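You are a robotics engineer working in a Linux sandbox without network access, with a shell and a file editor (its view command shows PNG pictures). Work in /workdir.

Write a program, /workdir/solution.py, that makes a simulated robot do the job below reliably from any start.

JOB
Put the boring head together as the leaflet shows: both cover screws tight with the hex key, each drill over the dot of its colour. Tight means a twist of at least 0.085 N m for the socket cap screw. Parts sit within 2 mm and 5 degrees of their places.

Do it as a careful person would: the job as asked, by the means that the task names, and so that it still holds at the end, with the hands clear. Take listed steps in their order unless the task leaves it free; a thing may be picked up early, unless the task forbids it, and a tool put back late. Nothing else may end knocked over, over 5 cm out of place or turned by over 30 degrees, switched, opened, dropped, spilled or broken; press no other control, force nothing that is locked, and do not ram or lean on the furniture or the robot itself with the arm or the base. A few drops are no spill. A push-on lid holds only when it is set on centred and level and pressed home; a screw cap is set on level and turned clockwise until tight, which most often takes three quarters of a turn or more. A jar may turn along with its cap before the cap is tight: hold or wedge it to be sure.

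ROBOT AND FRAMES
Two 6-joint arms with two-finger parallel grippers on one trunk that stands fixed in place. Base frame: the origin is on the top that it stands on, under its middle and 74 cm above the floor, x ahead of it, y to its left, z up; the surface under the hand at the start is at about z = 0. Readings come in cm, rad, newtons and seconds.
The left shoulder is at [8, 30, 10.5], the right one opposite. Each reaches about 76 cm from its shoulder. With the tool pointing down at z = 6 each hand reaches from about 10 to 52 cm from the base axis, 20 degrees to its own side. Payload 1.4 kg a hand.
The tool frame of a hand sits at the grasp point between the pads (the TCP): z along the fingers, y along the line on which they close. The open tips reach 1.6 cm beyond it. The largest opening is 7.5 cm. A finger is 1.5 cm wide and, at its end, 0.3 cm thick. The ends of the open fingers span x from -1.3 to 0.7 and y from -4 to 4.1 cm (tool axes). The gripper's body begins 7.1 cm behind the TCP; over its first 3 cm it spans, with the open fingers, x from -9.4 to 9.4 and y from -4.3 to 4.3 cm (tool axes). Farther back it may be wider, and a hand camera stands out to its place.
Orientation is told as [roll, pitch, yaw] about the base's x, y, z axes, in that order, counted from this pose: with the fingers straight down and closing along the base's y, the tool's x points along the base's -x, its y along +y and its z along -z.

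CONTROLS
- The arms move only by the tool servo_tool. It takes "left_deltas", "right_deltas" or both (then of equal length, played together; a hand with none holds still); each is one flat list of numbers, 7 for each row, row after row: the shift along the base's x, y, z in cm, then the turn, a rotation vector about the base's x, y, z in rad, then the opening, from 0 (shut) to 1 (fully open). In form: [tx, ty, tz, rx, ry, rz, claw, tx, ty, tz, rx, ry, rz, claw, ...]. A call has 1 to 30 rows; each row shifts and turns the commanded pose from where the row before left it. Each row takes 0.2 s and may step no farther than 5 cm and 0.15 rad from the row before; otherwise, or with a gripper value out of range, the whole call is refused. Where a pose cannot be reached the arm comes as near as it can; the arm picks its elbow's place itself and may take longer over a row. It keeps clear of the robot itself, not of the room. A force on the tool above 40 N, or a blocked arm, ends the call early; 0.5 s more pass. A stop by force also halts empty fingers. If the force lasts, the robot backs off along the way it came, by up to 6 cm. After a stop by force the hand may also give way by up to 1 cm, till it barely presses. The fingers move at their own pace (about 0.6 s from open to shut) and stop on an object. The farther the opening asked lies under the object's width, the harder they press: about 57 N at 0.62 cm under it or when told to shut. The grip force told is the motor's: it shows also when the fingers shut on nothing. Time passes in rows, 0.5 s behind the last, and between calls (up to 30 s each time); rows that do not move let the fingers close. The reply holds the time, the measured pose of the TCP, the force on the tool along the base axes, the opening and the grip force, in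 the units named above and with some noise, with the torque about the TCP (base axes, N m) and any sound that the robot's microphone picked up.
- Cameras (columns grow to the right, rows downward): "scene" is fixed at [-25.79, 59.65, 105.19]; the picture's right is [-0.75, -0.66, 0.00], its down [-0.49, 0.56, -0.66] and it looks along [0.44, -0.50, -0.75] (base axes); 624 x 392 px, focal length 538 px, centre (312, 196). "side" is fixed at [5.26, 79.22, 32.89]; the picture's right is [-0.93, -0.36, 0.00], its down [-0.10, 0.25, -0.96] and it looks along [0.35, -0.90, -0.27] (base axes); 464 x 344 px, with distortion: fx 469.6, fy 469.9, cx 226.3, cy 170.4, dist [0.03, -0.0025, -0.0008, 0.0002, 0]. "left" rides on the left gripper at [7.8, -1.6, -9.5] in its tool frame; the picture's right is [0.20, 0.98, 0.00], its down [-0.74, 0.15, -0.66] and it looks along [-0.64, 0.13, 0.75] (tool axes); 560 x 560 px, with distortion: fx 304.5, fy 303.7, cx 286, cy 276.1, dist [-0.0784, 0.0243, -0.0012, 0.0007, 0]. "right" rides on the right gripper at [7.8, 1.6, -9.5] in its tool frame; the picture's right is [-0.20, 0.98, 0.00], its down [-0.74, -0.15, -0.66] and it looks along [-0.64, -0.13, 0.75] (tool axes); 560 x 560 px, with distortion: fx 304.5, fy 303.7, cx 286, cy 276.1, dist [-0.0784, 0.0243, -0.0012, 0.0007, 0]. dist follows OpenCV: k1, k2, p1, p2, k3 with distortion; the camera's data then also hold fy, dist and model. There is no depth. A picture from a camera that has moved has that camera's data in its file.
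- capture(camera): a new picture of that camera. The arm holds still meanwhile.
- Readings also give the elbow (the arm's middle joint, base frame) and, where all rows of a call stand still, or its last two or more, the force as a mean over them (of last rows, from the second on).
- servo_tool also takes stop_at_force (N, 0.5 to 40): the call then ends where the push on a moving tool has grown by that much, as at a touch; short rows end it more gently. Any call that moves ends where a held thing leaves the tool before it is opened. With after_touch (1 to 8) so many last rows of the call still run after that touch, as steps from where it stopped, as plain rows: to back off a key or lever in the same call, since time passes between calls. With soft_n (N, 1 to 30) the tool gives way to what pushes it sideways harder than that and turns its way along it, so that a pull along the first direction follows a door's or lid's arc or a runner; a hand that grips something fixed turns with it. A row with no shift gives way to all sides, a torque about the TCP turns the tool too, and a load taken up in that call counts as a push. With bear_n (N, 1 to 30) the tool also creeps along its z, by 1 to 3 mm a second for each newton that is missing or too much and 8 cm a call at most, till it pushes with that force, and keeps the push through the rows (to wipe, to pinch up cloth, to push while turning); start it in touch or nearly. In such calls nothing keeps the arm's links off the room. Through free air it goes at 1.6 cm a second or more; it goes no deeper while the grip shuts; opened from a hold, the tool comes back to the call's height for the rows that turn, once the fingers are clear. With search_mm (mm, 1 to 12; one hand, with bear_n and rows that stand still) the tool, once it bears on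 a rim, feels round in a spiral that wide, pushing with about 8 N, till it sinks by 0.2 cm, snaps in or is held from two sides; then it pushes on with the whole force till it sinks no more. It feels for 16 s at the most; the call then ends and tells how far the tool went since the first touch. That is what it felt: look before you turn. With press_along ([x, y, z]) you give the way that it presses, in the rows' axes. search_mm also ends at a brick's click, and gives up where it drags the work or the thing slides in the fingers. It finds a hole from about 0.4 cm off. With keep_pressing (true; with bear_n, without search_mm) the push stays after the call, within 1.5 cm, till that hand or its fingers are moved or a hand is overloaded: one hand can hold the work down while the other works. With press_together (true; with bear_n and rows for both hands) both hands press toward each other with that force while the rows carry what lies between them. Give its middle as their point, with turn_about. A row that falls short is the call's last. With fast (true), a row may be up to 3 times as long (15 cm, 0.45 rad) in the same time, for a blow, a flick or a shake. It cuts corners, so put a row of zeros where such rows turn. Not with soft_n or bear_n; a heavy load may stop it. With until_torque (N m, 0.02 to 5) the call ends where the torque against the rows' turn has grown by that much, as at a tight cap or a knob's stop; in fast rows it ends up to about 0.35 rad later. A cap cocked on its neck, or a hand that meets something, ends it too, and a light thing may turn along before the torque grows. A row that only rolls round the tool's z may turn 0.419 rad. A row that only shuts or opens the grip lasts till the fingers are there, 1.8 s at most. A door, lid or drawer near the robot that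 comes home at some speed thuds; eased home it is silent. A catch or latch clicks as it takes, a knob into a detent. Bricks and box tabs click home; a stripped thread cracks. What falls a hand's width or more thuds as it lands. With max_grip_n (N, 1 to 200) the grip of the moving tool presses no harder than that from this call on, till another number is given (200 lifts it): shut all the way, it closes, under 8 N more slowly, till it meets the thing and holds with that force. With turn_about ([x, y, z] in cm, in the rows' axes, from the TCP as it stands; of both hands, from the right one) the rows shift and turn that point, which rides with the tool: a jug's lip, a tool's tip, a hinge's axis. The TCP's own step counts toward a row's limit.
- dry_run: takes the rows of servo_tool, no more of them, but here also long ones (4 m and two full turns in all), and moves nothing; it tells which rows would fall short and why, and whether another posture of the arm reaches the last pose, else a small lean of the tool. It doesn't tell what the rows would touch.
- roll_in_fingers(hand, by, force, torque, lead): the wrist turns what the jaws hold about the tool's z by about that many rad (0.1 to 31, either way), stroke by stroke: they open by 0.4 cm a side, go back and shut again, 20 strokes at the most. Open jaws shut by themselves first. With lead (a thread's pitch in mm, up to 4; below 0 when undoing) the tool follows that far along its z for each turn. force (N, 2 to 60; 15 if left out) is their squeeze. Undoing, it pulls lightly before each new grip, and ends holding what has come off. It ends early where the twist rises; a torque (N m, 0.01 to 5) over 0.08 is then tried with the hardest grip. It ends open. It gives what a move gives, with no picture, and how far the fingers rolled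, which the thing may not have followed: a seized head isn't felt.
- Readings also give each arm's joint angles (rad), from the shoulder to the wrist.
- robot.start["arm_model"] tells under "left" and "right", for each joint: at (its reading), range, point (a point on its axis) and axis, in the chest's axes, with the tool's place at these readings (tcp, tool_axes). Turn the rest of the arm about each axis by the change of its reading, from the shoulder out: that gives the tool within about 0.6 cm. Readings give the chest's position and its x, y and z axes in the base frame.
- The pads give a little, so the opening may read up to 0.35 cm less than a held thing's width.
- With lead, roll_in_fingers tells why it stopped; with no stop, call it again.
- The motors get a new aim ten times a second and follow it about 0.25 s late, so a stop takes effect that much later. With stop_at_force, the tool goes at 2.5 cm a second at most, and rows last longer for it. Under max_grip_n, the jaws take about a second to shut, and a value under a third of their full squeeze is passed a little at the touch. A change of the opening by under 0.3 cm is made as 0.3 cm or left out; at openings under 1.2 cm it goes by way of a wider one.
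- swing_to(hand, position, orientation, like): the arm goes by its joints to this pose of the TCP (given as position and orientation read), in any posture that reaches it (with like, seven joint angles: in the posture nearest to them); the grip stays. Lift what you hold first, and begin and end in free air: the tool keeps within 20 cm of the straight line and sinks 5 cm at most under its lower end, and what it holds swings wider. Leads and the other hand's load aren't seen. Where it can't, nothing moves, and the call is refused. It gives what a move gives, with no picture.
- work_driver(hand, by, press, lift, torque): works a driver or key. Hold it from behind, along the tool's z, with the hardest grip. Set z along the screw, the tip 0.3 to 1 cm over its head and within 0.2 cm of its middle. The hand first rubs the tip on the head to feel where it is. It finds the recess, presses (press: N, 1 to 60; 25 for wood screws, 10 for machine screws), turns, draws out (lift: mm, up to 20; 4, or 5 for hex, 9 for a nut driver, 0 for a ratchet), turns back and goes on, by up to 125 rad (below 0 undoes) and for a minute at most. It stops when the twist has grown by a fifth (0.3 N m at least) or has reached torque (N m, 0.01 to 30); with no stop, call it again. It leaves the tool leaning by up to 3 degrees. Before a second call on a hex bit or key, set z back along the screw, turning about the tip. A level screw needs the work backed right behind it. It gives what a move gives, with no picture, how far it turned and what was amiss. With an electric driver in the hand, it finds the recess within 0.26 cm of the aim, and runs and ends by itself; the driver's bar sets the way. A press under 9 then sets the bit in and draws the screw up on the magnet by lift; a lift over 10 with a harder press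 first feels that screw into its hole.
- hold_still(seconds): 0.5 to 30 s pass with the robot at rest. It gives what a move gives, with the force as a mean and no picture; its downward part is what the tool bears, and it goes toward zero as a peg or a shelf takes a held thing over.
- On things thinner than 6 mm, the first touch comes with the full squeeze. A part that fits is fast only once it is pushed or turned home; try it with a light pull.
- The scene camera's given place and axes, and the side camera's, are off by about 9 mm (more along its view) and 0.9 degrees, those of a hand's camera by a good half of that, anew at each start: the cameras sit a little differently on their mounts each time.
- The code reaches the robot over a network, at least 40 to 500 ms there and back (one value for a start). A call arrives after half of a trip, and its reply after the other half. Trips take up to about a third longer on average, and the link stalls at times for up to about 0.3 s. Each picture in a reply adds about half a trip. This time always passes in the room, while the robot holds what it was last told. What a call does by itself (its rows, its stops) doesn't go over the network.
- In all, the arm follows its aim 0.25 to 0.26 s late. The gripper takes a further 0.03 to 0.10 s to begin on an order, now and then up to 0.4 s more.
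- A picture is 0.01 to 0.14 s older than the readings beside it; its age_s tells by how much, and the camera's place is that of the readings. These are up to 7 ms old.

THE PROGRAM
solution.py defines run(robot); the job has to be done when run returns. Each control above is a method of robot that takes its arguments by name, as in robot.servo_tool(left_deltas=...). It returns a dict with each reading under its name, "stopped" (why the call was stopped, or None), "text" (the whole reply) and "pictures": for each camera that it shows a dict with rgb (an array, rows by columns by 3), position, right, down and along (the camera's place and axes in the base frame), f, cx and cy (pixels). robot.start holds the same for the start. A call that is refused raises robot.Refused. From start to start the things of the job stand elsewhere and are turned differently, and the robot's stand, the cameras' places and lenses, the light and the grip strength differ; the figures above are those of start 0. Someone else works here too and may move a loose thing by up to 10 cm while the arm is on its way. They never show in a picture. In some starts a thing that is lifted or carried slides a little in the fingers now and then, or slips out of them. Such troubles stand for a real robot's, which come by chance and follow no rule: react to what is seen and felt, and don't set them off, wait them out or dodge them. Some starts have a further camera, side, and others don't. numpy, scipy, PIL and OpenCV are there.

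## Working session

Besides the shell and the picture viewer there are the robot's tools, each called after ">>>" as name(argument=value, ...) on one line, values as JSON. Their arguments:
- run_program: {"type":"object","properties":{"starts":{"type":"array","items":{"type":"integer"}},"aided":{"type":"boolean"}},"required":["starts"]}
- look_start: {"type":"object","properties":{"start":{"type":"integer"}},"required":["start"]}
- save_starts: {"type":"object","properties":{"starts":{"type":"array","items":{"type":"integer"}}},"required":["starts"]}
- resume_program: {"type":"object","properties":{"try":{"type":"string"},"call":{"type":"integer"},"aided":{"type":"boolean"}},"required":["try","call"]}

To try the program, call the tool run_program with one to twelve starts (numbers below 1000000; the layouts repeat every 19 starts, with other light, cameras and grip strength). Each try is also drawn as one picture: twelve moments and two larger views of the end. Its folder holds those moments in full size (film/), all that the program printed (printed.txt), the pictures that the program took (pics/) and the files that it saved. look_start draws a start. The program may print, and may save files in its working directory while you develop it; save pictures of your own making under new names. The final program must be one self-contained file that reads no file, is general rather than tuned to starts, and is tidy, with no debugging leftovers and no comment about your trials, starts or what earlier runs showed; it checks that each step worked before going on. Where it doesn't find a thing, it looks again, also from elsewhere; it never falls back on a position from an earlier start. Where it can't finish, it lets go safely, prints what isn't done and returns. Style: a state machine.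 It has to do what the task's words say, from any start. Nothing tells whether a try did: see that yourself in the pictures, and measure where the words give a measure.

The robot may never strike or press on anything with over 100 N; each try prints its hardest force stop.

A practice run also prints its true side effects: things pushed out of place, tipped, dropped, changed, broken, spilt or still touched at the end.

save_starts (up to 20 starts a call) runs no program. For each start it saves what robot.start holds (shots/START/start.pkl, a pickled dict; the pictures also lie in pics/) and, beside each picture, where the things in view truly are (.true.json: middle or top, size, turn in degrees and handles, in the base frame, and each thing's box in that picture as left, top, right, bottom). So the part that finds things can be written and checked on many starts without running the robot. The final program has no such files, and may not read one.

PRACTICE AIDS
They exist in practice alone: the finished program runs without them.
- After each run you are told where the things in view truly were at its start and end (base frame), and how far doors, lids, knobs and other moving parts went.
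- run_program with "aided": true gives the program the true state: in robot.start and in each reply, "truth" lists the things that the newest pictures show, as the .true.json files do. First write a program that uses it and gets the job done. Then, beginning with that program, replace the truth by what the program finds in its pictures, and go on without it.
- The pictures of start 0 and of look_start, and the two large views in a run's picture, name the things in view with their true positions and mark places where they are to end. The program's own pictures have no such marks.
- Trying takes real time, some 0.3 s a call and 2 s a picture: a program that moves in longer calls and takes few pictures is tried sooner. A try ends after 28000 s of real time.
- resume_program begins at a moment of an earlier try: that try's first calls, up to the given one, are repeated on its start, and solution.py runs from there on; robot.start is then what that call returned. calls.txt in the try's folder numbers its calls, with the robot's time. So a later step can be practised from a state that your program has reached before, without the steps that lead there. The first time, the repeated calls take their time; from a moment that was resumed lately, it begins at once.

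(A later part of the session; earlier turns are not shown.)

```bash
cd /workdir && cat src/c_vision.py src/d_things.py
```

```text
# ---------------------------------------------------------------------------
# Vision: shapes of boxes and rods, fitted to the edges and colours of pictures
# ---------------------------------------------------------------------------

MAT, WOOD, GREEN, BRASS, RED, BLACK, STEEL, WHITE, HOLE, YELLOW, FINGER, BACKGROUND, DOT, UNKNOWN = range(14)

# Mean and spread of log(red / blue), log greenness and log brightness, with the mat's tint taken out.
COLOURS = {
    MAT: ((-0.52, 0.00, 0.0), (0.11, 0.05, 0.45)),
    WOOD: ((0.46, 0.00, 0.4), (0.17, 0.06, 0.60)),
    GREEN: ((0.03, 0.28, 0.0), (0.16, 0.09, 0.70)),
    BRASS: ((1.10, 0.30, -0.1), (0.42, 0.17, 0.70)),
    RED: ((1.10, -0.65, -0.4), (0.45, 0.25, 0.60)),
    BLACK: ((-0.15, 0.00, -1.3), (0.33, 0.08, 0.36)),
    STEEL: ((-0.03, 0.00, -0.1), (0.20, 0.06, 0.75)),
    WHITE: ((0.02, 0.00, 0.4), (0.14, 0.06, 0.50)),
    HOLE: ((0.10, 0.00, -1.0), (0.40, 0.12, 0.80)),
    YELLOW: ((1.60, 0.65, 0.2), (0.50, 0.22, 0.50)),
    FINGER: ((0.08, 0.00, -0.8), (0.16, 0.06, 0.42)),
}
QUARTER_TURN = np.array([[0.0, 1.0], [-1.0, 0.0]])
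BORDER = 30
FAR = 1e4
BACKDROP_SIZE = 50      # a solid larger than this is backdrop: its edges aren't used


class Picture:
    """A camera's picture without its distortion, with a likelihood map for each material."""

    def __init__(self, data, usual_tint=None):
        rows, cols = data["rgb"].shape[:2]
        self.f = float(data["f"])
        self.centre = np.array([data["cx"], data["cy"]], float) + BORDER
        given = np.array([[data["f"], 0, data["cx"]], [0, data.get("fy", data["f"]), data["cy"]], [0, 0, 1]], float)
        plain = np.array([[self.f, 0, self.centre[0]], [0, self.f, self.centre[1]], [0, 0, 1]])
        size = (cols + 2 * BORDER, rows + 2 * BORDER)
        mx, my = cv2.initUndistortRectifyMap(given, np.array(data.get("dist", np.zeros(5)), float), None, plain, size, cv2.CV_32FC1)
        self.rgb = cv2.remap(data["rgb"].astype(np.float32), mx - 0.5, my - 0.5, cv2.INTER_CUBIC, borderMode=cv2.BORDER_REPLICATE).clip(0, 255)
        # How far each pixel sees: nothing outside the frame, and no farther than the fingers where they are in the way.
        self.sight = np.where((mx > 2) & (my > 2) & (mx < cols - 2) & (my < rows - 2), FAR, 0).astype(np.float32)
        axes = np.array([data["right"], data["down"], data["along"]]).T
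        self.pose = shift_by(data["position"]) @ turn_by(rotvec(axes))
        self.trusted = False    # whether the pose is good enough to measure things by
        self.classify(usual_tint)

    def classify(self, usual_tint):
        """Takes the tint from the mat where enough of it shows, and rates every pixel for each material."""
        r, g, b = cv2.split(np.log(cv2.GaussianBlur(self.rgb, (0, 0), 0.7) + 12))
        colour = np.array([r - b, g - (r + b) / 2, (r + g + b) / 3])
        coarse = colour[:, ::4, ::4][:, self.sight[::4, ::4] > 0]
        mat = coarse[:, (coarse[0] < -0.3) & (abs(coarse[1]) < 0.15) & (coarse[2] > 4.0)]
        if mat.shape[1] > (20 if usual_tint is None else 300):
            self.tint = np.median(mat, 1) - COLOURS[MAT][0]
        else:
            self.tint = np.array([0, 0, 4.8]) if usual_tint is None else usual_tint
        self.likelihood = np.full((UNKNOWN + 1,) + r.shape, 0.5, np.float32)
        for material, (mean, spread) in COLOURS.items():
            off = 1 + sum(np.square((c - float(m)) / s) for c, m, s in zip(colour, mean + self.tint, spread)) / 8
            self.likelihood[material] = 1 / (off * off * off)
        self.likelihood[BACKGROUND] = np.square(np.square(1 - self.likelihood[FINGER]))
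        self.likelihood[DOT] = np.maximum(self.likelihood[RED], self.likelihood[BLACK])

    @property
    def eye(self):
        return self.pose[:3, 3]

    def project(self, points):
        local = apply(inv(self.pose), points)
        return local[..., :2] / np.maximum(local[..., 2:], 1e-3) * self.f + self.centre

    def rays(self, pixels):
        flat = (np.asarray(pixels, float) - self.centre) / self.f
        return unit(np.concatenate([flat, np.ones(flat.shape[:-1] + (1,))], -1)) @ self.pose[:3, :3].T

    def on_plane(self, pixels, height):
        rays = self.rays(pixels)
        return self.eye + rays * ((height - self.eye[2]) / np.minimum(rays[..., 2], -1e-3))[..., None]

    def index(self, pixels):
        rows, cols = self.sight.shape
        return np.rint(pixels[..., 1].clip(0, rows - 1)).astype(int), np.rint(pixels[..., 0].clip(0, cols - 1)).astype(int)

    def shows(self, pixels, distance):
        return self.sight[self.index(pixels)] > distance

    def rate(self, pixels, materials):
        return self.likelihood[(materials,) + self.index(pixels)]


def box(x, y, z, material):
    ranges = np.array([x, y, z], float)
    return False, shift(*ranges.mean(1)), np.diff(ranges)[:, 0] / 2, material


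def rod(radius, z0, z1, material):
    return True, shift(z=(z0 + z1) / 2), np.array([radius, radius, (z1 - z0) / 2]), material


def disc(radius, centre, material, facing=np.eye(4), layer=1):
    """A round mark or the mouth of a hole, lying on a face."""
    return True, shift(*centre) @ facing, np.array([radius, radius, 0.002 * layer]), material


class Shape:
    """Boxes and rods in one frame: casts rays at them and lists points along their edges."""

    def __init__(self, solids):
        self.solids = solids
        self.round = np.array([s[0] for s in solids])
        self.frames = np.array([s[1] for s in solids])
        self.sizes = np.array([s[2] for s in solids])
        self.materials = np.array([s[3] for s in solids] + [UNKNOWN])

    def placed(self, T):
        return [(kind, T @ frame, size, material) for kind, frame, size, material in self.solids]

    def cast(self, origin, rays):
        """For each ray: the distance to the first solid, that solid (-1 for none) and its face."""
        R = self.frames[:, :3, :3]
        o = np.einsum("mi,mij->mj", origin - self.frames[:, :3, 3], R)[:, :, None].astype(np.float32)
        d = (R.transpose(0, 2, 1) @ rays.T).astype(np.float32)
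        d[abs(d) < 1e-7] = 1e-7
        half = self.sizes[:, :, None].astype(np.float32) / abs(d)
        enter, leave = -o / d - half, -o / d + half
        k = self.round
        a = d[k, 0] ** 2 + d[k, 1] ** 2
        middle = -(o[k, 0] * d[k, 0] + o[k, 1] * d[k, 1]) / a
        chord = (self.sizes[k, :1] ** 2 - (o[k, 0] + middle * d[k, 0]) ** 2 - (o[k, 1] + middle * d[k, 1]) ** 2) / a
        chord = np.sign(chord) * np.sqrt(abs(chord))
        enter[k, 0] = enter[k, 1] = middle - chord
        leave[k, 0] = leave[k, 1] = middle + chord
        first = enter.max(1)
        first[(first > leave.min(1)) | (first < 0)] = FAR
        solid, each = first.argmin(0), np.arange(len(rays))
        distance = first[solid, each]
        return distance, np.where(distance < FAR, solid, -1), enter[solid, :, each].argmax(1)

    def distance(self, points, limit):
        """How far points are from the nearest solid, up to a limit; below zero inside it."""
        flat = points.reshape(-1, 3)
        nearest = np.full(len(flat), float(limit))
        x, y, z = np.ascontiguousarray(flat.T)
        for is_round, frame, size, _ in self.solids:
            if size.min() < 0.02:
                continue
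            centre, reach = frame[:3, 3], abs(frame[:3, :3]) @ size + limit
            near = np.flatnonzero(abs(y - centre[1]) < reach[1])
            near = near[(abs(x[near] - centre[0]) < reach[0]) & (abs(z[near] - centre[2]) < reach[2])]
            if len(near):
                local = abs((flat[near] - centre) @ frame[:3, :3])
                if is_round:
                    local = np.c_[np.hypot(local[:, 0], local[:, 1]), local[:, 2]]
                beyond = local - size[-local.shape[1]:]
                nearest[near] = np.minimum(nearest[near], norm(np.maximum(beyond, 0)) + np.minimum(beyond.max(1), 0))
        return nearest.reshape(points.shape[:-1])

    @cached_property
    def fixed_edges(self):
        """Rows of a point on an edge, in units of its solid's size, the edge's tangent and the solid's number."""
        rows = []
        for k, (is_round, _, size, _) in enumerate(self.solids):
            if is_round:
                a = np.linspace(0, 2 * math.pi, int(np.clip(size[0] * 45, 16, 60)), endpoint=False)
                for end in (1, -1)[: 1 + (size[2] > 0.02)]:
                    rows.append(np.c_[np.cos(a), np.sin(a), a * 0 + end, -np.sin(a), np.cos(a), a * 0, a * 0 + k])
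            elif size.max() < BACKDROP_SIZE:
                for axis in range(3):
                    count = int(min(size[axis] * 2 / 0.3, 90))
                    for u, v in ((1, 1), (1, -1), (-1, 1), (-1, -1)) * (count > 0):
                        row = np.zeros((count, 7))
                        row[:, axis] = (np.arange(count) + 0.5) * 2 / count - 1
                        row[:, (axis + 1) % 3], row[:, (axis + 2) % 3], row[:, 3 + axis], row[:, 6] = u, v, 1, k
                        rows.append(row)
        return np.vstack(rows)

    @cached_property
    def outline(self):
        return self.place_rows(self.fixed_edges)[0]

    def place_rows(self, rows):
        k = rows[:, 6].astype(int)
        R = self.frames[k, :3, :3]
        return np.einsum("nij,nj->ni", R, rows[:, :3] * self.sizes[k]) + self.frames[k, :3, 3], np.einsum("nij,nj->ni", R, rows[:, 3:6])

    def edges(self, eye):
        """Points on the edges and on the rods' outlines as seen from eye, with their tangents."""
        rows = [self.fixed_edges]
        for k in np.flatnonzero(self.round & (self.sizes[:, 2] > 0.1)):
            x, y, _ = apply(inv(self.frames[k]), eye)
            if math.hypot(x, y) > self.sizes[k, 0]:
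                count = max(2, int(self.sizes[k, 2] * 2 / 0.09))
                z = (np.arange(count) + 0.5) * 2 / count - 1
                for side in (-1, 1):
                    a = math.atan2(y, x) + side * math.acos(self.sizes[k, 0] / math.hypot(x, y))
                    rows.append(np.c_[z * 0 + math.cos(a), z * 0 + math.sin(a), z, z * 0, z * 0, z * 0 + 1, z * 0 + k])
        return self.place_rows(np.vstack(rows))

    def visible_edges(self, picture, T, others):
        """The edge points that stand out clearly in a picture, their normals there and the materials on their two sides."""
        eye = picture.eye
        points, tangents = self.edges(apply(inv(T), eye))
        world = apply(T, points)
        pixels, depth = picture.project(world), norm(world - eye)
        along = picture.project(world + 0.01 * tangents @ T[:3, :3].T) - pixels
        keep = np.flatnonzero(picture.shows(pixels, depth) & (norm(along) > 0.02))
        scene = Shape(self.placed(T) + list(others))
        keep = keep[scene.cast(eye, unit(world[keep] - eye))[0] > depth[keep] - 0.04]
        across = unit(along[keep]) @ QUARTER_TURN
        probes = pixels[keep] + np.array([-2.2, -0.4, 0.4, 2.2])[:, None, None] * across
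        distance, solid, face = (a.reshape(4, -1) for a in scene.cast(eye, picture.rays(probes.reshape(-1, 2))))
        material = np.where(picture.shows(probes, distance - 1), scene.materials[solid], FINGER)
        look = np.where(material == FINGER, -1, material * 3 + face)
        step = abs(distance[1] - distance[2]) > 0.05 * depth[keep]
        clear = ((look[1] != look[2]) | step) & (look[0] == look[1]) & (look[2] == look[3])
        clear &= (material[1] != UNKNOWN) | (material[2] != UNKNOWN)
        clear &= picture.shows(probes[0], depth[keep]) & picture.shows(probes[3], depth[keep])
        return points[keep[clear]], across[clear], material[1:3, clear]


class EdgeMatches:
    """The edge points of a shape that a picture should show, each with the picture's edges near it."""

    def __init__(self, picture, shape, T, others, reach):
        self.picture = picture
        self.points, self.across, self.sides = shape.visible_edges(picture, T, others)
        self.pixels = picture.project(apply(T, self.points))
        if len(self.points):
            self.search(reach)

    def search(self, reach):
        """Finds the steps in colour across each edge and rates them by the materials on their two sides."""
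        picture = self.picture
        s = np.arange(-reach - 1.5, reach + 1.6, 0.5)
        line = self.pixels[:, None] + s[None, :, None] * self.across[:, None]
        along = self.across[:, None, ::-1] * [1, -1]
        profile = sum(cv2.remap(picture.rgb, (line + k * along).astype(np.float32), None, cv2.INTER_LINEAR) for k in (-1, 0, 1)) / 3
        profile = cv2.GaussianBlur(profile, (5, 1), 0.9)
        slope = norm(profile[:, 2:] - profile[:, :-2])
        before, peak, after = slope[:, :-2], slope[:, 1:-1], slope[:, 2:]
        self.offsets = s[2:-2] + 0.25 * (after - before) / np.maximum(2 * peak - before - after, 1e-3)
        line, side = line[:, 2:-2], 2.0 * self.across[:, None]
        fits = picture.rate(line - side, self.sides[0][:, None]) * picture.rate(line + side, self.sides[1][:, None])
        strength = peak ** 2 / (peak ** 2 + 12.0 ** 2)
        self.weights = ((peak > before) & (peak >= after) & picture.shows(line, 0)) * strength * fits / (fits + 0.02)
        self.offsets[self.weights == 0] = 0

    def pull(self, T, sigma):
        """How far, in pixels, each point has to go to meet its edge, and how sure that is."""
        gone = ((self.picture.project(apply(T, self.points)) - self.pixels) * self.across).sum(1)
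        gaps = self.offsets - gone[:, None]
        weights = self.weights * np.exp(-0.5 * (gaps / sigma) ** 2)
        total = weights.sum(1)
        return (weights * gaps).sum(1) / (total + 1e-9), total / (total + 0.15)

    def jacobian(self, T, pivot):
        camera = self.picture.pose
        world = apply(T, self.points)
        local = apply(inv(camera), world)
        g = np.c_[self.across, -(self.across * local[:, :2]).sum(1) / local[:, 2]] * (self.picture.f / local[:, 2:])
        g = g @ camera[:3, :3].T
        return np.c_[g, np.cross(world - pivot, g)]


@dataclass
class Fit:
    pose: np.ndarray
    covariance: np.ndarray      # of a twist about the fit's pivot
    support: float              # share of the expected edge points that were found
    count: int                  # number of expected edge points
    strain: float               # distance from the first guess, in its standard deviations
    matches: list


def fit_edges(shape, guess, freedom, pivot, pictures, others=(), sigmas=(4.0, 2.0, 1.0)):
    """Moves a shape until its edges lie on those of the pictures.

    The columns of freedom are the twists about pivot that it may make, each one standard deviation long.
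    """
    x, T = np.zeros(freedom.shape[1]), guess
    information, matches = np.eye(len(x)), []
    for sigma in sigmas:
        matches = [EdgeMatches(p, shape, T, others, math.ceil(2.5 * sigma + 1)) for p in pictures]
        matches = [m for m in matches if len(m.points)]
        for _ in range(6):
            information, gradient = np.eye(len(x)), -x
            for m in matches:
                gaps, sure = m.pull(T, sigma)
                J = m.jacobian(T, pivot + (freedom @ x)[:3]) @ freedom
                sure = sure / (sigma ** 2 * (0.5 + sure.sum() / 150))
                information = information + J.T @ (J * sure[:, None])
                gradient = gradient + J.T @ (gaps * sure)
            x = x + np.linalg.solve(information, gradient)
            T = twisted(guess, freedom @ x, pivot)
    sure = np.concatenate([m.pull(T, 0.7)[1] for m in matches] + [np.zeros(0)])
    support = float(sure.sum() / max(len(sure), 1))
    return Fit(T, freedom @ np.linalg.inv(information) @ freedom.T, support, len(sure), norm(x), matches)


def fit_colours(shape, guess, freedom, pivot, picture, others=()):
    """Rough search for the pose at which the faces of a shape lie on their colours in a picture."""
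    rows, cols = picture.sight.shape
    rays, eye = picture.rays(np.mgrid[-40:cols + 40:6, -40:rows + 40:6].reshape(2, -1).T), picture.eye
    scene = Shape(shape.placed(guess) + list(others))
    distance, solid, _ = scene.cast(eye, rays)
    keep = (solid < len(shape.solids)) & (scene.materials[solid] != UNKNOWN)
    points, materials = (eye + rays * distance[:, None])[keep], scene.materials[solid[keep]]
    if len(points) < 50:
        return guess
    random = np.random.default_rng(0)
    keep = random.random(len(points)) < np.where(materials <= WOOD, 600, 250) / np.bincount(materials)[materials]
    points, materials = points[keep], materials[keep]
    rating = np.where(picture.sight < FAR, np.float32(-0.15), np.minimum(np.log((picture.likelihood + 0.03) * 5), 0))
    for layer in rating:
        layer[:] = cv2.GaussianBlur(layer, (0, 0), 2.0)
    mean, spread = np.zeros(freedom.shape[1]), np.eye(freedom.shape[1])
    for _ in range(16):
        trials = random.multivariate_normal(mean, spread, 400)
        pixels = picture.project(apply(twisted(np.eye(4), trials @ freedom.T, pivot), points))
        scores = rating[(materials,) + picture.index(pixels)].sum(1) - 1.5 * (trials ** 2).sum(1)
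        best = trials[np.argsort(scores)[-50:]]
        spread = 0.85 * (best - mean).T @ (best - mean) / len(best) + 0.15 * spread
        mean = best.mean(0)
    return twisted(guess, freedom @ mean, pivot)


# ---------------------------------------------------------------------------
# The kit, in its own frame: the origin is on the table under the middle of the housing
# ---------------------------------------------------------------------------

MAT_X, MAT_Y, MAT_TOP = (-16.0, 16.0), (-41.5, 38.4), 0.9
POCKET_FLOOR, BODY_TOP, COVER_THICKNESS = 3.14, 4.1, 0.8
BUSHINGS = [8.0 - 3.2 * k for k in range(6)]
SCREW_HOLES = [11.2, -11.2]
PIN_HOLE = -14.4
DOTS = np.array([(-2.9, y, 2.8) for y in BUSHINGS])
SPINDLE_RACK = [(x, y) for x in (-4.6, 2.0) for y in (18.6, 24.8, 31.0)]
DRILL_RACK = [(x, y) for x in (-3.0, 2.0) for y in (-23.0, -27.4, -31.8)]
SCREW_BLOCK = [(-10.0, 1.0), (-10.0, 5.5)]
PIN_BLOCK, KEY_BLOCK = (-10.0, -6.5), (10.5, -27.0)
COVER_STRIPS = shift(10.8, 0.0, 1.8)


def kit_shape():
    def block(at, half_x, half_y, top):
        return box((at[0] - half_x, at[0] + half_x), (at[1] - half_y, at[1] + half_y), (MAT_TOP, top), WOOD)

    solids = [
        box((-50, 40), (-70, 70), (-4, 0), WOOD),
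        box(MAT_X, MAT_Y, (0, MAT_TOP), WOOD), box(MAT_X, MAT_Y, (MAT_TOP, MAT_TOP + 0.01), MAT),
        box((-3.76, 3.76), (-16.17, 13.13), (MAT_TOP, 1.4), GREEN), box((-1.58, 1.58), (-15.78, -12.6), (1.4, BODY_TOP), GREEN),
        box((-2.9, 2.9), (-12.6, 12.6), (1.4, POCKET_FLOOR), STEEL), box((-2.902, -2.9), (-10.03, 10.03), (1.87, 3.73), WHITE),
        block((-1.3, 24.8), 5.1, 8.0, 2.1), block((-0.5, -27.4), 3.8, 5.7, 2.5), block(KEY_BLOCK, 1.6, 1.6, 3.9),
        block(PIN_BLOCK, 1.3, 1.3, 2.3), block((-10.0, 3.25), 1.3, 3.55, 2.1),
        disc(0.41, (0, PIN_HOLE, BODY_TOP), HOLE), disc(0.45, (*PIN_BLOCK, 2.3), HOLE)]
    for side in (-1, 1):
        solids += [box(sorted((1.9 * side, 2.9 * side)), (-12.6, 12.6), (POCKET_FLOOR, BODY_TOP), STEEL),
                   box((-1.9, 1.9), sorted((9.9 * side, 12.6 * side)), (POCKET_FLOOR, BODY_TOP), STEEL),
                   block((10.8, 6.4 * side), 3.3, 0.4, 1.8)]
    for y, dot in zip(BUSHINGS, DOTS):
        solids += [disc(0.75, (0, y, POCKET_FLOOR), BRASS), disc(0.48, (0, y, POCKET_FLOOR), HOLE, layer=2),
                   disc(0.69, dot, DOT, ry(math.pi / 2), layer=2)]
    solids += [disc(0.29, (0, y, BODY_TOP), HOLE) for y in SCREW_HOLES]
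    solids += [disc(0.53, (*at, 2.1), HOLE) for at in SPINDLE_RACK] + [disc(0.33, (*at, 2.1), HOLE) for at in SCREW_BLOCK]
    return Shape(solids)


KIT = kit_shape()
LEAFLET = Shape([box((0, 0.4), (-24, 22), (0, 34), UNKNOWN)]).placed(shift(17.6) @ ry(0.45))
ROBOT_FEET = (Shape([rod(5.5, 0, 70, FINGER)]).solids
              + [solid for y in (-30, 30) for solid in Shape([rod(5.0, 0, 14, FINGER), box((-4, 4), (-10.5, 10.5), (0, 0.6), FINGER)]).placed(shift(6, y))])


def ground_under(point):
    return 20.0 - float(KIT.cast(np.r_[point[:2], 20.0], -UP[None])[0].clip(0, 20)[0])


@dataclass(eq=False)
class Kind:
    """A kind of part. Its frame has the origin at the middle of its foot and z up its axis, as it stands in its place."""
    name: str
    count: int
    shape: Shape
    colour: int         # the material by which it is spotted
    tilts: tuple        # the tilts of its axis at which it can rest on a flat top
    sockets: list       # the poses in which the racks hold it
    hold: float         # where along its axis the fingers take it
    width: float        # its width there
    pads: tuple         # the points between the fingers, as x and z of the tool, that may meet this place
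    lift: float = 3.6   # how far straight up from a place the hand begins and ends
    is_round: bool = True

    @property
    def grips(self):
        """Its frame, seen from the place where the fingers take it, closing along y."""
        return rz([0] if self.is_round else [math.pi / 2, -math.pi / 2]) @ shift(z=-self.hold)

    @property
    def stopover_tilts(self):
        return self.tilts[:1] if self is SCREW else self.tilts[:2]

    @property
    def opening(self):
        return min(self.width + 1.2, FULL_OPENING)

    def resting(self, tilt, heading, place):
        """Its pose at rest on a top, with its middle over a place."""
        T = rz(heading) @ ry(tilt)
        points = apply(T, self.shape.outline)
        middle = apply(T, self.middle)
        return shift(place[0] - middle[0], place[1] - middle[1], place[2] - points[:, 2].min()) @ T

    @property
    def length(self):
        return float((self.shape.frames[:, 2, 3] + self.shape.sizes[:, 2]).max())

    @property
    def middle(self):
        return UP * self.length / 2


def drill_kind(name, colour):
    shape = Shape([rod(0.49, 0, 2.55, STEEL), rod(0.34, 2.55, 5.25, colour), rod(0.39, 5.25, 5.45, STEEL), rod(0.08, 5.45, 5.7, STEEL)])
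    return Kind(name, 3, shape, colour, (0, 1.6), [shift(*at, 1.2) for at in DRILL_RACK], 4.4, 0.8, ((0, 0.3), (0, 1.15)))


SPINDLE = Kind(
    "spindle", 6, Shape([rod(0.49, 0, 1.08, STEEL), rod(1.66, 1.08, 1.84, BRASS), rod(0.79, 1.84, 5.17, STEEL), disc(0.49, (0, 0, 5.17), HOLE)]),
    BRASS, (0, 0.78, 1.78), [shift(*at, 1.1) for at in SPINDLE_RACK], 3.9, 1.57, ((0, 0.3), (0, 0.9)))
COVER = Kind(
    "cover", 1, Shape([box((-2.72, 2.72), (-12.5, 12.5), (0, COVER_THICKNESS), STEEL)]
                      + [disc(0.81, (0, y, COVER_THICKNESS), HOLE) for y in BUSHINGS] + [disc(0.3, (0, y, COVER_THICKNESS), HOLE) for y in SCREW_HOLES]),
    STEEL, (0,), [COVER_STRIPS], 0.45, 5.44, ((0, 1.25), (0.3, 1.25)), lift=4.0, is_round=False)
SCREW = Kind(
    "screw", 2, Shape([rod(0.275, 0.04, 1.4, BLACK), rod(0.47, 1.4, 1.97, BLACK)]),
    BLACK, (1.4, 0.7, math.pi), [shift(*at, 0.9) for at in SCREW_BLOCK], 1.7, 1.0, ((0, 1.25), (0.3, 1.35), (-0.3, 1.35)))
KEY = Kind(
    "key", 1, Shape([rod(0.26, 0, 7.45, STEEL), box((-0.76, 0.76), (-3.52, 3.52), (7.45, 8.92), YELLOW)]),
    YELLOW, (1.48,), [shift(*KEY_BLOCK, 1.1)], 8.2, 1.6, ((-0.8, -1.0), (0, 0)), is_round=False)
RED_DRILL, BLACK_DRILL = drill_kind("red drill", RED), drill_kind("black drill", BLACK)
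PIN = Kind(
    "index pin", 1, Shape([rod(0.375, 0, 1.83, BRASS), rod(0.68, 1.83, 3.45, BRASS), rod(0.22, 3.45, 4.9, BRASS)]),
    BRASS, (0, 1.42, 1.85), [shift(*PIN_BLOCK, 0.9)], 2.75, 1.36, ((0, 0.9), (0, 1.1)))
KINDS = (SPINDLE, COVER, SCREW, KEY, RED_DRILL, BLACK_DRILL, PIN)
PLACES = ([(SPINDLE, shift(0, y, 2.08)) for y in BUSHINGS[::-1]] + [(COVER, shift(z=BODY_TOP))] + [(SCREW, shift(0, y, BODY_TOP)) for y in SCREW_HOLES]
          + [((RED_DRILL, BLACK_DRILL)[k % 2], shift(0, y, 4.85)) for k, y in enumerate(BUSHINGS)] + [(PIN, shift(0, PIN_HOLE, 2.27))])


@dataclass(eq=False)
class Part:
    kind: Kind
    pose: np.ndarray
    seated: bool = False
    seen_from: float = math.inf     # the distance from which its pose was measured

    @property
    def solids(self):
        return self.kind.shape.placed(self.pose)

    @property
    def middle(self):
        return apply(self.pose, self.kind.middle)


# ---------------------------------------------------------------------------
# The gripper, in the tool frame; a finger's y counts outward from its inner face
# ---------------------------------------------------------------------------

FULL_OPENING = 7.5
# Cross-sections of a finger from its tip to its root: z, x of its front and back edges, x of its ridge, and its thickness there.
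FINGER_SECTIONS = ((1.6, 0.55, -0.48, 0.6, 0.26), (0.2, 0.7, -1.75, 0.6, 0.5), (-1.96, 0.95, -3.7, 0.6, 1.1),
                   (-3.6, 1.15, -6.0, 0.6, 1.85), (-5.3, 1.3, -10.5, 0.6, 3.0))
FINGER_OUTLINE = np.array([(-3.7, 0.13, -1.96), (-1.75, 0, 0.2), (-0.48, 0, 1.58), (0.53, 0.01, 1.6),
                           (0.61, 0.26, 1.6), (0.61, 0.75, -1.13), (0.61, 1.6, -3.18)])
FINGER_OUTLINE_POINTS = (20, 20, 10, 4, 30, 30)
FINGER_CORNERS = np.array([[(front, 0, z), (ridge, thick, z), (back, 0.15 + thick * 0.25, z), (back, 0, z)]
                           for z, front, back, ridge, thick in FINGER_SECTIONS])
WRIST_BALLS = np.array([(3.5, 0, 0, 4.0), (7.0, 0, 0, 4.0), (0, 0, 7.4, 5.0), (0, 0, 0, 4.5)])


def both_fingers(points, width):
    points = points + (0, width / 2, 0)
    return np.array([points, points * (1, -1, 1)])


def finger_skin():
    """Points on a finger's surface, closer together toward its tip, each with the berth that it should be given."""
    rows = []
    for lower, upper, spacing in zip(FINGER_CORNERS, FINGER_CORNERS[1:], (0.45, 0.7, 1.0, 1.3)):
        for ring in np.linspace(lower, upper, math.ceil((lower[0, 2] - upper[0, 2]) / spacing), endpoint=False):
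            for a, b in zip(ring, np.roll(ring, -1, 0)):
                rows.extend(np.linspace(a, b, math.ceil(norm(b - a) / spacing), endpoint=False))
    points = np.array(rows)
    return points, np.interp(-points[:, 2], (-1.6, 0, 5), (0, 0.08, 0.5))


FINGER_SKIN, FINGER_BERTH = finger_skin()


def gripper_balls(width, mount):
    """Balls, as rows of x, y, z and radius, that cover the fingers, the gripper's body and its camera."""
    fingers = np.c_[both_fingers(FINGER_SKIN, width).reshape(-1, 3), np.tile(FINGER_BERTH, 2)]
    rail = [(x, y, -6.6, 1.7) for x in np.linspace(-10, 0.3, 6) for y in np.linspace(-1, 1, 6) * max(4.3, width / 2 + 2)]
    motor = [(-4.4, 0, z, 3.8) for z in (-10, -13)]
    camera = [(*point, 2.1) for point in np.linspace((0, 0, -9.5), mount[:3, 3] + (0.7, 0, -0.8), 5)]
    return np.vstack([fingers, rail, motor, camera])


def hide_behind_gripper(picture, width):
    """Shortens the sight of a picture, whose pose is in the tool frame, where the gripper is in the way."""
    rows, cols = picture.sight.shape
    rays = picture.rays(np.moveaxis(np.mgrid[0.5:rows:2, 0.5:cols:2][::-1], 0, -1)).astype(np.float32)
    sight = np.full(rays.shape[:2], FAR, np.float32)
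    pieces = [both_fingers(FINGER_CORNERS[k:k + 2].reshape(-1, 3), width) for k in range(len(FINGER_CORNERS) - 1)]
    body = np.array([(x, y, z) for x in (-11, 1.4) for y in (-8, 8) for z in (-8, -5.0)])
    for corners in [finger for pair in pieces for finger in pair] + [body]:
        pixels = picture.project(corners) / 2
        (u0, v0), (u1, v1) = pixels.min(0).clip(0).astype(int), pixels.max(0).clip(0, FAR).astype(int) + 2
        planes = ConvexHull(corners).equations
        toward = rays[v0:v1, u0:u1] @ planes[:, :3].T + 1e-9
        meets = -(planes[:, :3] @ picture.eye + planes[:, 3]) / toward
        enter, leave = np.where(toward < 0, meets, 0).max(-1), np.where(toward > 0, meets, FAR).min(-1)
        sight[v0:v1, u0:u1] = np.minimum(sight[v0:v1, u0:u1], np.where(enter < leave, enter, FAR))
    sight = cv2.resize(cv2.erode(sight, np.ones((3, 3))), (cols, rows), interpolation=cv2.INTER_NEAREST)
    picture.sight = np.minimum(picture.sight, sight)


class FingerOutline:
    """The edges of the two fingers that the hand's own camera sees against the background."""

    def __init__(self, width):
        steps = np.concatenate([k + (np.arange(n) + 0.5) / n for k, n in enumerate(FINGER_OUTLINE_POINTS)])
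        k = steps.astype(int)
        tangents = FINGER_OUTLINE[k + 1] - FINGER_OUTLINE[k]
        self.points = both_fingers(FINGER_OUTLINE[k] + tangents * (steps - k)[:, None], width).reshape(-1, 3)
        self.tangents = np.vstack([tangents, tangents * (-1, 1, -1)])

    def visible_edges(self, picture, T, others):
        world = apply(T, self.points)
        along = picture.project(world + 0.01 * self.tangents @ T[:3, :3].T) - picture.project(world)
        return self.points, unit(along) @ QUARTER_TURN, np.array([[BACKGROUND], [FINGER]]).repeat(len(world), 1)
```

```bash
cd /workdir && cat src/e_hand.py src/f_planning.py src/h_carrying.py
```

```text
# ---------------------------------------------------------------------------
# A hand: its readings, its moves and its camera
# ---------------------------------------------------------------------------

ROWS_PER_CALL = 30


class Trouble(Exception):
    """A step did not go as it should."""


class Hand:
    def __init__(self, robot, name, kit_in_base):
        self.robot, self.name = robot, name
        self.joints, self.ways = None, np.zeros(6)
        self.note(robot.start)
        self.aim = self.joints      # where the arm comes to rest on average, for what it has been told so far
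        self.claw = self.width / FULL_OPENING
        self.held = None        # the part between the fingers, with its pose in the tool frame
        picture = Picture(robot.start["pictures"][name])
        self.tint, self.mount_freedom, self.mount_fits = picture.tint, spreads(0.4, 0.007), 0
        picture.pose = inv(self.reading) @ picture.pose
        self.calibration = Calibration(inv(kit_in_base) @ SHOULDERS[name], picture.pose)
        self.find_fingers(picture)

    def note(self, reply):
        self.reply = reply
        roll, pitch, yaw = reply[self.name + "_orientation"]
        self.reading = shift_by(reply[self.name + "_position"]) @ rz(yaw) @ ry(pitch) @ rx(roll) @ DOWN
        joints = inverse(inv(SHOULDERS[self.name]) @ self.reading)
        if self.joints is not None:
            self.ways = np.clip(self.ways + (joints - self.joints) / 0.004, -1, 1)
        self.joints = joints
        self.width = reply[self.name + "_gripper_width"]

    @property
    def pose(self):
        return self.calibration.tool(self.joints, self.ways)

    def as_read(self, direction):
        """A direction in the kit's frame, in the axes of the robot's rows."""
        return (self.reading @ inv(self.pose))[:3, :3] @ direction

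    def send(self, steps, **options):
        rows = np.c_[steps, np.full(len(steps), self.claw)]
        self.note(self.robot.servo_tool(**{self.name + "_deltas": rows.ravel().tolist()}, **options))
        if self.reply["stopped"]:
            self.aim = self.joints
        return self.reply["stopped"]

    def drive(self, path, step=3.5, turn=0.12, touching=False, **options):
        """Moves through a dense path of joint angles. Tells why it stopped, if it did.

        Each move ends a little off by chance, so a short one only counts in part toward where the arm is aimed.
        """
        path = np.vstack([self.aim, path])
        poses = forward(path)
        steps = difference(poses[1:], poses[:-1])
        progress = np.r_[0, np.cumsum(np.maximum(norm(steps[:, :3]) / step, norm(steps[:, 3:]) / turn) + 1e-9)]
        marks = np.linspace(0, progress[-1], math.ceil(progress[-1]) + 1)
        poses = forward(np.array([np.interp(marks, progress, column) for column in path.T]).T)
        steps = difference(poses[1:], poses[:-1])
        for first in range(0, len(steps), ROWS_PER_CALL):
            if self.send(steps[first:first + ROWS_PER_CALL], **options):
                return self.reply["stopped"]
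        trust = 0 if touching else np.interp(abs(path[-1] - path[0]).max(), (0.02, 0.5), (0.35, 1))
        self.aim = path[-1] + trust * (self.joints - path[-1])
        return None

    def slide(self, target, step=2.0, **options):
        """Moves the tool along a straight line."""
        start = self.calibration.tool(self.aim, self.ways)
        poses = twisted(start, np.linspace(0, 1, 13)[1:, None] * difference(target, start), start[:3, 3])
        path = self.calibration.joints(poses, self.ways)
        if joint_margin(path).min() < -0.02:
            raise Trouble(f"the {self.name} arm is at the end of its reach")
        return self.drive(path, step, **options)

    def move_to(self, target, **options):
        if self.slide(target, **options):
            raise Trouble(f"the {self.name} hand was stopped")

    def settle(self, target, tolerance, point=(0, 0, 0), tries=4):
        """Corrects the tool's pose until a point of the tool is where the target puts it."""
        for _ in range(tries):
            if norm(apply(target, point) - apply(self.pose, point)) < tolerance and norm(difference(target, self.pose)[3:]) < 0.02:
                return
            self.move_to(target)

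    def open_to(self, width, **options):
        self.claw = min(width / FULL_OPENING, 1.0)
        self.send(np.zeros((1, 6)), **options)

    def balls(self, width=None):
        """Balls that cover the hand and what it holds, in the tool frame."""
        balls = gripper_balls(self.width if width is None else width, self.calibration.mount)
        if self.held and width is None:
            points = apply(self.held.pose, self.held.kind.shape.outline[::3])
            balls = np.vstack([balls, np.c_[points, np.zeros(len(points))]])
        return balls

    def find_fingers(self, picture):
        """Refines the camera's place on the hand from the outline of the fingers."""
        sigmas = (16, 8, 4, 2, 1) if self.mount_fits == 0 else (2, 1)
        fit = fit_edges(FingerOutline(self.width), np.eye(4), self.mount_freedom, picture.eye, [picture], sigmas=sigmas)
        if fit.support > 0.6:
            picture.pose = self.calibration.mount = inv(fit.pose) @ picture.pose
            self.mount_freedom = np.linalg.cholesky(fit.covariance + spreads(0.003, 0.0002) ** 2)
            self.mount_fits += 1

    def capture(self):
        """A new picture, with its pose in the tool frame."""
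        picture = Picture(self.robot.capture(camera=self.name)["pictures"][self.name], self.tint)
        self.tint, picture.pose = picture.tint, self.calibration.mount
        if self.mount_fits < 6 and not self.held:
            self.find_fingers(picture)
        hide_behind_gripper(picture, self.width)
        return picture


# ---------------------------------------------------------------------------
# Planning: ways through the room, and grasps that serve at both ends of a carry
# ---------------------------------------------------------------------------

BERTH = 2.0             # kept from everything on the way, where the two ends allow it
JOINT_RESERVE = 0.07
LEANS = np.radians(np.arange(-105, 106, 7.5))
CARRY_COST = 2.5


def clearance(room, hand, joints, balls, limit=BERTH):
    """How far, up to a limit, the hand and its wrist stay from everything in the room, for rows of joint angles."""
    tools, small = hand.calibration.tool(joints), balls[:, 3] < 1
    large = np.concatenate([apply(tools, balls[~small, :3]), apply(hand.calibration.wrist(joints), WRIST_BALLS[:, :3])], -2)
    radii = np.r_[balls[~small, 3], WRIST_BALLS[:, 3]]
    return np.minimum((room.distance(apply(tools, balls[small, :3]), limit + 0.5) - balls[small, 3]).min(-1),
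                      (room.distance(large, limit + radii.max()) - radii).min(-1))


def sweep(joints):
    """How far the hand has gone at each point of a path of joint angles."""
    corners = apply(forward(joints), [(0, 0, 2), (8, 0, -10), (-9, 0, -6)])
    return np.r_[0, np.cumsum(norm(np.diff(corners, axis=0)).max(1))]


def densify(corners, spacing=0.8):
    legs = [np.linspace(a, b, math.ceil(sweep(np.linspace(a, b, 5))[-1] / spacing) + 1)[1:] for a, b in zip(corners, corners[1:])]
    return np.vstack([corners[0]] + legs)


def raised(joints, height):
    """Joint angles with the tool higher up, leaning outward as far as the arm needs for it."""
    T = shift(z=height) @ forward(joints)
    outward = apply(rz(joints[0]), (0, -1, 0))
    options = inverse(twisted(T, np.linspace(0, 0.6, 13)[:, None] * np.r_[0, 0, 0, outward], T[:3, 3]))
    good = np.flatnonzero(joint_margin(options) > min(JOINT_RESERVE, joint_margin(joints) - 1e-6))
    return options[good[0]] if len(good) else joints - (0, height / 45, 0, 0, 0, 0)


def find_route(room, hand, goal):
    """A path of joint angles from where the hand is to a goal, as short as a good berth allows."""
    start, balls = hand.aim, hand.balls()
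    ends = clearance(room, hand, np.array([start, goal]), balls)
    heights = (0, 2, 4, 7, 11)
    options = [[start, raised(start, a), raised(goal, b), goal] for a in heights for b in heights]
    options += [[start, raised(start, a), raised((start + goal) / 2, b), raised(goal, a), goal] for a in heights[1:] for b in (8, 14, 20)]
    random = np.random.default_rng(0)
    for _ in range(60):
        via = raised((start + goal) / 2, 8) + random.normal(0, 0.3, 6)
        options.append([start, raised(start, random.choice(heights)), via.clip(JOINTS_LOW + 0.1, JOINTS_HIGH - 0.1),
                        raised(goal, random.choice(heights)), goal])
    best, best_cost = None, math.inf
    for k, corners in enumerate(options):
        if best is not None and k >= len(options) - 60 and best_cost < 1.5 * sweep(best)[-1]:
            break
        if sweep(np.array(corners))[-1] > best_cost:
            continue
        path = densify(corners)
        gone = sweep(path)
        if gone[-1] < best_cost:
            clear = clearance(room, hand, path, balls)
            wanted = np.minimum(BERTH, np.minimum(ends[0] + 0.35 * gone, ends[1] + 0.35 * (gone[-1] - gone)))
            cost = gone[-1] + 25 * np.maximum(wanted - clear, 0).sum()
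            if cost < best_cost and (clear > np.minimum(wanted - 0.25, wanted / 2)).all():
                best, best_cost = path, cost
    if best is None:
        raise Trouble(f"the {hand.name} hand finds no clear way")
    return best


def aligned(kind, T, like):
    """The pose T of a part, spun about its axis to come as near as it can to the pose like."""
    if kind.is_round:
        return shift_by(T[:3, 3]) @ turn_onto(like[:3, 2], T[:3, 2]) @ shift_by(-like[:3, 3]) @ like
    return T


def spins(kind, T):
    """A part's pose in each of the spins about its axis in which the fingers may hold it, closing along its y."""
    if not kind.is_round:
        return T[None]
    tilt = float(angle(T[:3, 2], UP))
    level = shift_by(T[:3, 3]) @ rz(math.atan2(T[1, 2], T[0, 2])) @ ry(tilt)
    return level @ rz(np.arange(0, 2 * math.pi, math.pi / 12 if math.sin(tilt) < 0.3 else math.pi))


def holds_of(kind):
    """The poses in the tool frame in which a part can be held, with the tool leaning more or less off its axis."""
    return np.array([shift(x, 0, z) @ DOWN @ ry(lean) @ grip for lean in LEANS for x, z in kind.pads for grip in kind.grips])


def station_costs(room, hand, kind, poses, holds):
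    """The cost of taking or leaving a part with each hold at each pose; infinite where the arm can't or the hand would touch."""
    tools = poses @ inv(holds)[:, None]
    joints = hand.calibration.joints(shift(z=np.linspace(0, kind.lift, 3))[:, None, None] @ tools)
    margin = joint_margin(joints).min(0)
    balls = hand.balls(kind.opening)
    lowest = (apply(tools, balls[::5, :3])[..., 2] - balls[::5, 3]).min(-1)
    good = (margin > JOINT_RESERVE) & (tools[..., 2, 2] < -0.3) & (lowest > 0)
    costs = np.full(margin.shape, np.inf)
    if good.any():
        joints, room = joints[:, good], Shape(room.solids + kind.shape.placed(poses[0]))
        clear = clearance(room, hand, joints[0], balls, 0.6)
        clear[clear > 0] = np.minimum(clear[clear > 0], clearance(room, hand, joints[1:, clear > 0], balls, 0.6).min(0))
        cost = (5 * np.maximum(0.3 - margin[good], 0) + 3 * np.maximum(0.5 - clear, 0) + np.arccos(-tools[good][:, 2, 2]) ** 2
                + 0.3 * joints[0, :, 4] ** 2 + 0.1 * joints[0, :, 5] ** 2)
        costs[good] = np.where(clear > 0.02, cost, np.inf)
    return costs


@dataclass(eq=False)
class Carry:
    """One hand takes a part at one pose and leaves it at another, with the part's pose in the tool frame in between."""
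    hand: Hand
    hold: np.ndarray
    take: np.ndarray
    put: np.ndarray
    cost: float


def plan_carries(room, hands, kind, start, goal, stopovers):
    """The cheapest chain of carries that takes a part from its start to a goal, by way of stopovers if that is better."""
    holds = holds_of(kind)

    def station(T):
        poses = spins(kind, T)
        return poses, np.array([station_costs(room, hand, kind, poses, holds) for hand in hands])

    def carry(a, b):
        costs = a[1].min(2) + b[1].min(2)
        hand, hold = np.unravel_index(costs.argmin(), costs.shape)
        return Carry(hands[hand], holds[hold], a[0][a[1][hand, hold].argmin()], b[0][b[1][hand, hold].argmin()], costs.min() + CARRY_COST)

    def total(chain):
        return sum(link.cost for link in chain)

    first, last = station(start), station(goal)
    chains = [[carry(first, last)]]
    if total(chains[0]) > 2 * CARRY_COST + 1 and np.isfinite(first[1]).any():
        between = [station(T) for T in stopovers]
        inward, outward = [carry(first, s) for s in between], [carry(s, last) for s in between]
        chains += [list(pair) for pair in zip(inward, outward)]
        chains += [[to_a, carry(a, b), from_b] for a, to_a in zip(between, inward) if to_a.cost < math.inf
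                   for b, from_b in zip(between, outward) if from_b.cost < math.inf]
    best = min(chains, key=total)
    return best if total(best) < math.inf else None


# ---------------------------------------------------------------------------
# Taking a part up and setting it down
# ---------------------------------------------------------------------------

# Where, around the place of a hole, a part is tried one after another
TRIALS = [(0.0, 0.0)] * 2 + [(r * math.cos(2.4 * k), r * math.sin(2.4 * k)) for k, r in enumerate(np.linspace(0.07, 0.22, 12))]


def find_held(bench, hand, picture):
    """Refits the held part to a picture. Tells whether it is still between the fingers."""
    kind, tool = hand.held.kind, picture.pose @ inv(hand.calibration.mount)
    guess, others = tool @ hand.held.pose, bench.fixtures + bench.solids()
    pivot, downward = apply(guess, UP * kind.hold), np.r_[UP - tool[:3, 1] * tool[2, 1], 0, 0, 0]
    firm = fit_edges(kind.shape, guess, spreads(0.025, 0.008, tool), pivot, [picture], others, (2, 1))
    slid = fit_edges(kind.shape, guess, np.c_[spreads((0.07, 0.04, 0.07), (0.012, 0.15, 0.012), tool), 0.4 * downward], pivot,
                     [picture], others, (12, 6, 3, 1.5, 1))
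    fit = firm if firm.support > slid.support - 0.12 and firm.strain < 5 else slid
    if fit.support > 0.45:
        hand.held.pose = inv(tool) @ fit.pose
    return fit.support > 0.45


def look_at_held(bench, hand):
    picture = bench.look(hand)
    if not find_held(bench, hand, picture):
        raise Trouble(f"the {hand.held.kind.name} is not as it should be in the {hand.name} hand")


def take_up(bench, part, carry):
    hand, kind = carry.hand, part.kind

    def grasp(height):
        return shift(z=height) @ aligned(kind, part.pose, carry.take) @ inv(carry.hold)

    def check():
        before = part.pose
        bench.take_stock(bench.look(hand))
        if part not in bench.parts or norm(part.pose[:3, 3] - before[:3, 3]) > 1.0:
            raise Trouble(f"the {kind.name} is not where it was")

    hand.open_to(kind.opening)
    bench.travel(hand, hand.calibration.joints(grasp(kind.lift)))
    check()
    hand.settle(grasp(kind.lift), 0.25, tries=2)
    hand.move_to(grasp(0.3))
    check()
    hand.settle(grasp(0), 0.1, tries=3)
    hold = inv(hand.pose) @ aligned(kind, part.pose, carry.take)
    hand.open_to(0)
    if not -0.4 < hand.width - kind.width < 0.25:
        hand.open_to(kind.opening)
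        hand.move_to(grasp(kind.lift))
        raise Trouble(f"the fingers closed to {hand.width:.2f} cm on the {kind.name}")
    hand.held = Part(kind, shift(y=-apply(hold, UP * kind.hold)[1]) @ hold)
    bench.parts.remove(part)
    hand.move_to(shift(z=kind.lift) @ hand.pose)


def bring_over(bench, hand, T, height):
    """Brings the held part to a height straight over a pose."""
    def tool(z):
        return shift(z=z) @ T @ inv(hand.held.pose)

    look_at_held(bench, hand)
    bench.travel(hand, hand.calibration.joints(tool(hand.held.kind.lift)))
    look_at_held(bench, hand)
    hand.settle(tool(hand.held.kind.lift), 0.25, tries=2)
    hand.move_to(tool(height))
    look_at_held(bench, hand)


def insert(hand, T, depth):
    """Dips the held part at the mouth of a hole, here and there, till it sinks in, and pushes it down to the pose T."""
    def tool(x, y, z):
        return shift(x, y, z) @ T @ inv(hand.held.pose)

    def where():
        return (hand.pose @ hand.held.pose)[:3, 3] - T[:3, 3]

    for x, y in TRIALS:
        hand.move_to(tool(x, y, depth + 0.3))
        hand.move_to(tool(x, y, depth - 0.7), step=0.3, touching=True)
        if where()[2] < depth - 0.3:
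            hand.move_to(tool(*where()[:2], -0.5), step=0.5, touching=True)
            if where()[2] < 0.2:
                hand.move_to(tool(*(where() - 0.15 * UP)), touching=True)
                return
    hand.move_to(tool(0, 0, depth + 0.5))
    raise Trouble(f"the {hand.held.kind.name} does not go in")


def let_go(bench, hand):
    """Opens the fingers, withdraws and looks at the part that was left."""
    part = Part(hand.held.kind, hand.pose @ hand.held.pose)
    hand.held = None
    hand.open_to(part.kind.opening)
    bench.parts.append(part)
    hand.move_to(shift(z=part.kind.lift) @ hand.pose)
    bench.take_stock(bench.look(hand))
    return part


def set_down(hand, T):
    hand.move_to(shift(z=-0.2) @ T @ inv(hand.held.pose), step=0.3, touching=True)
```

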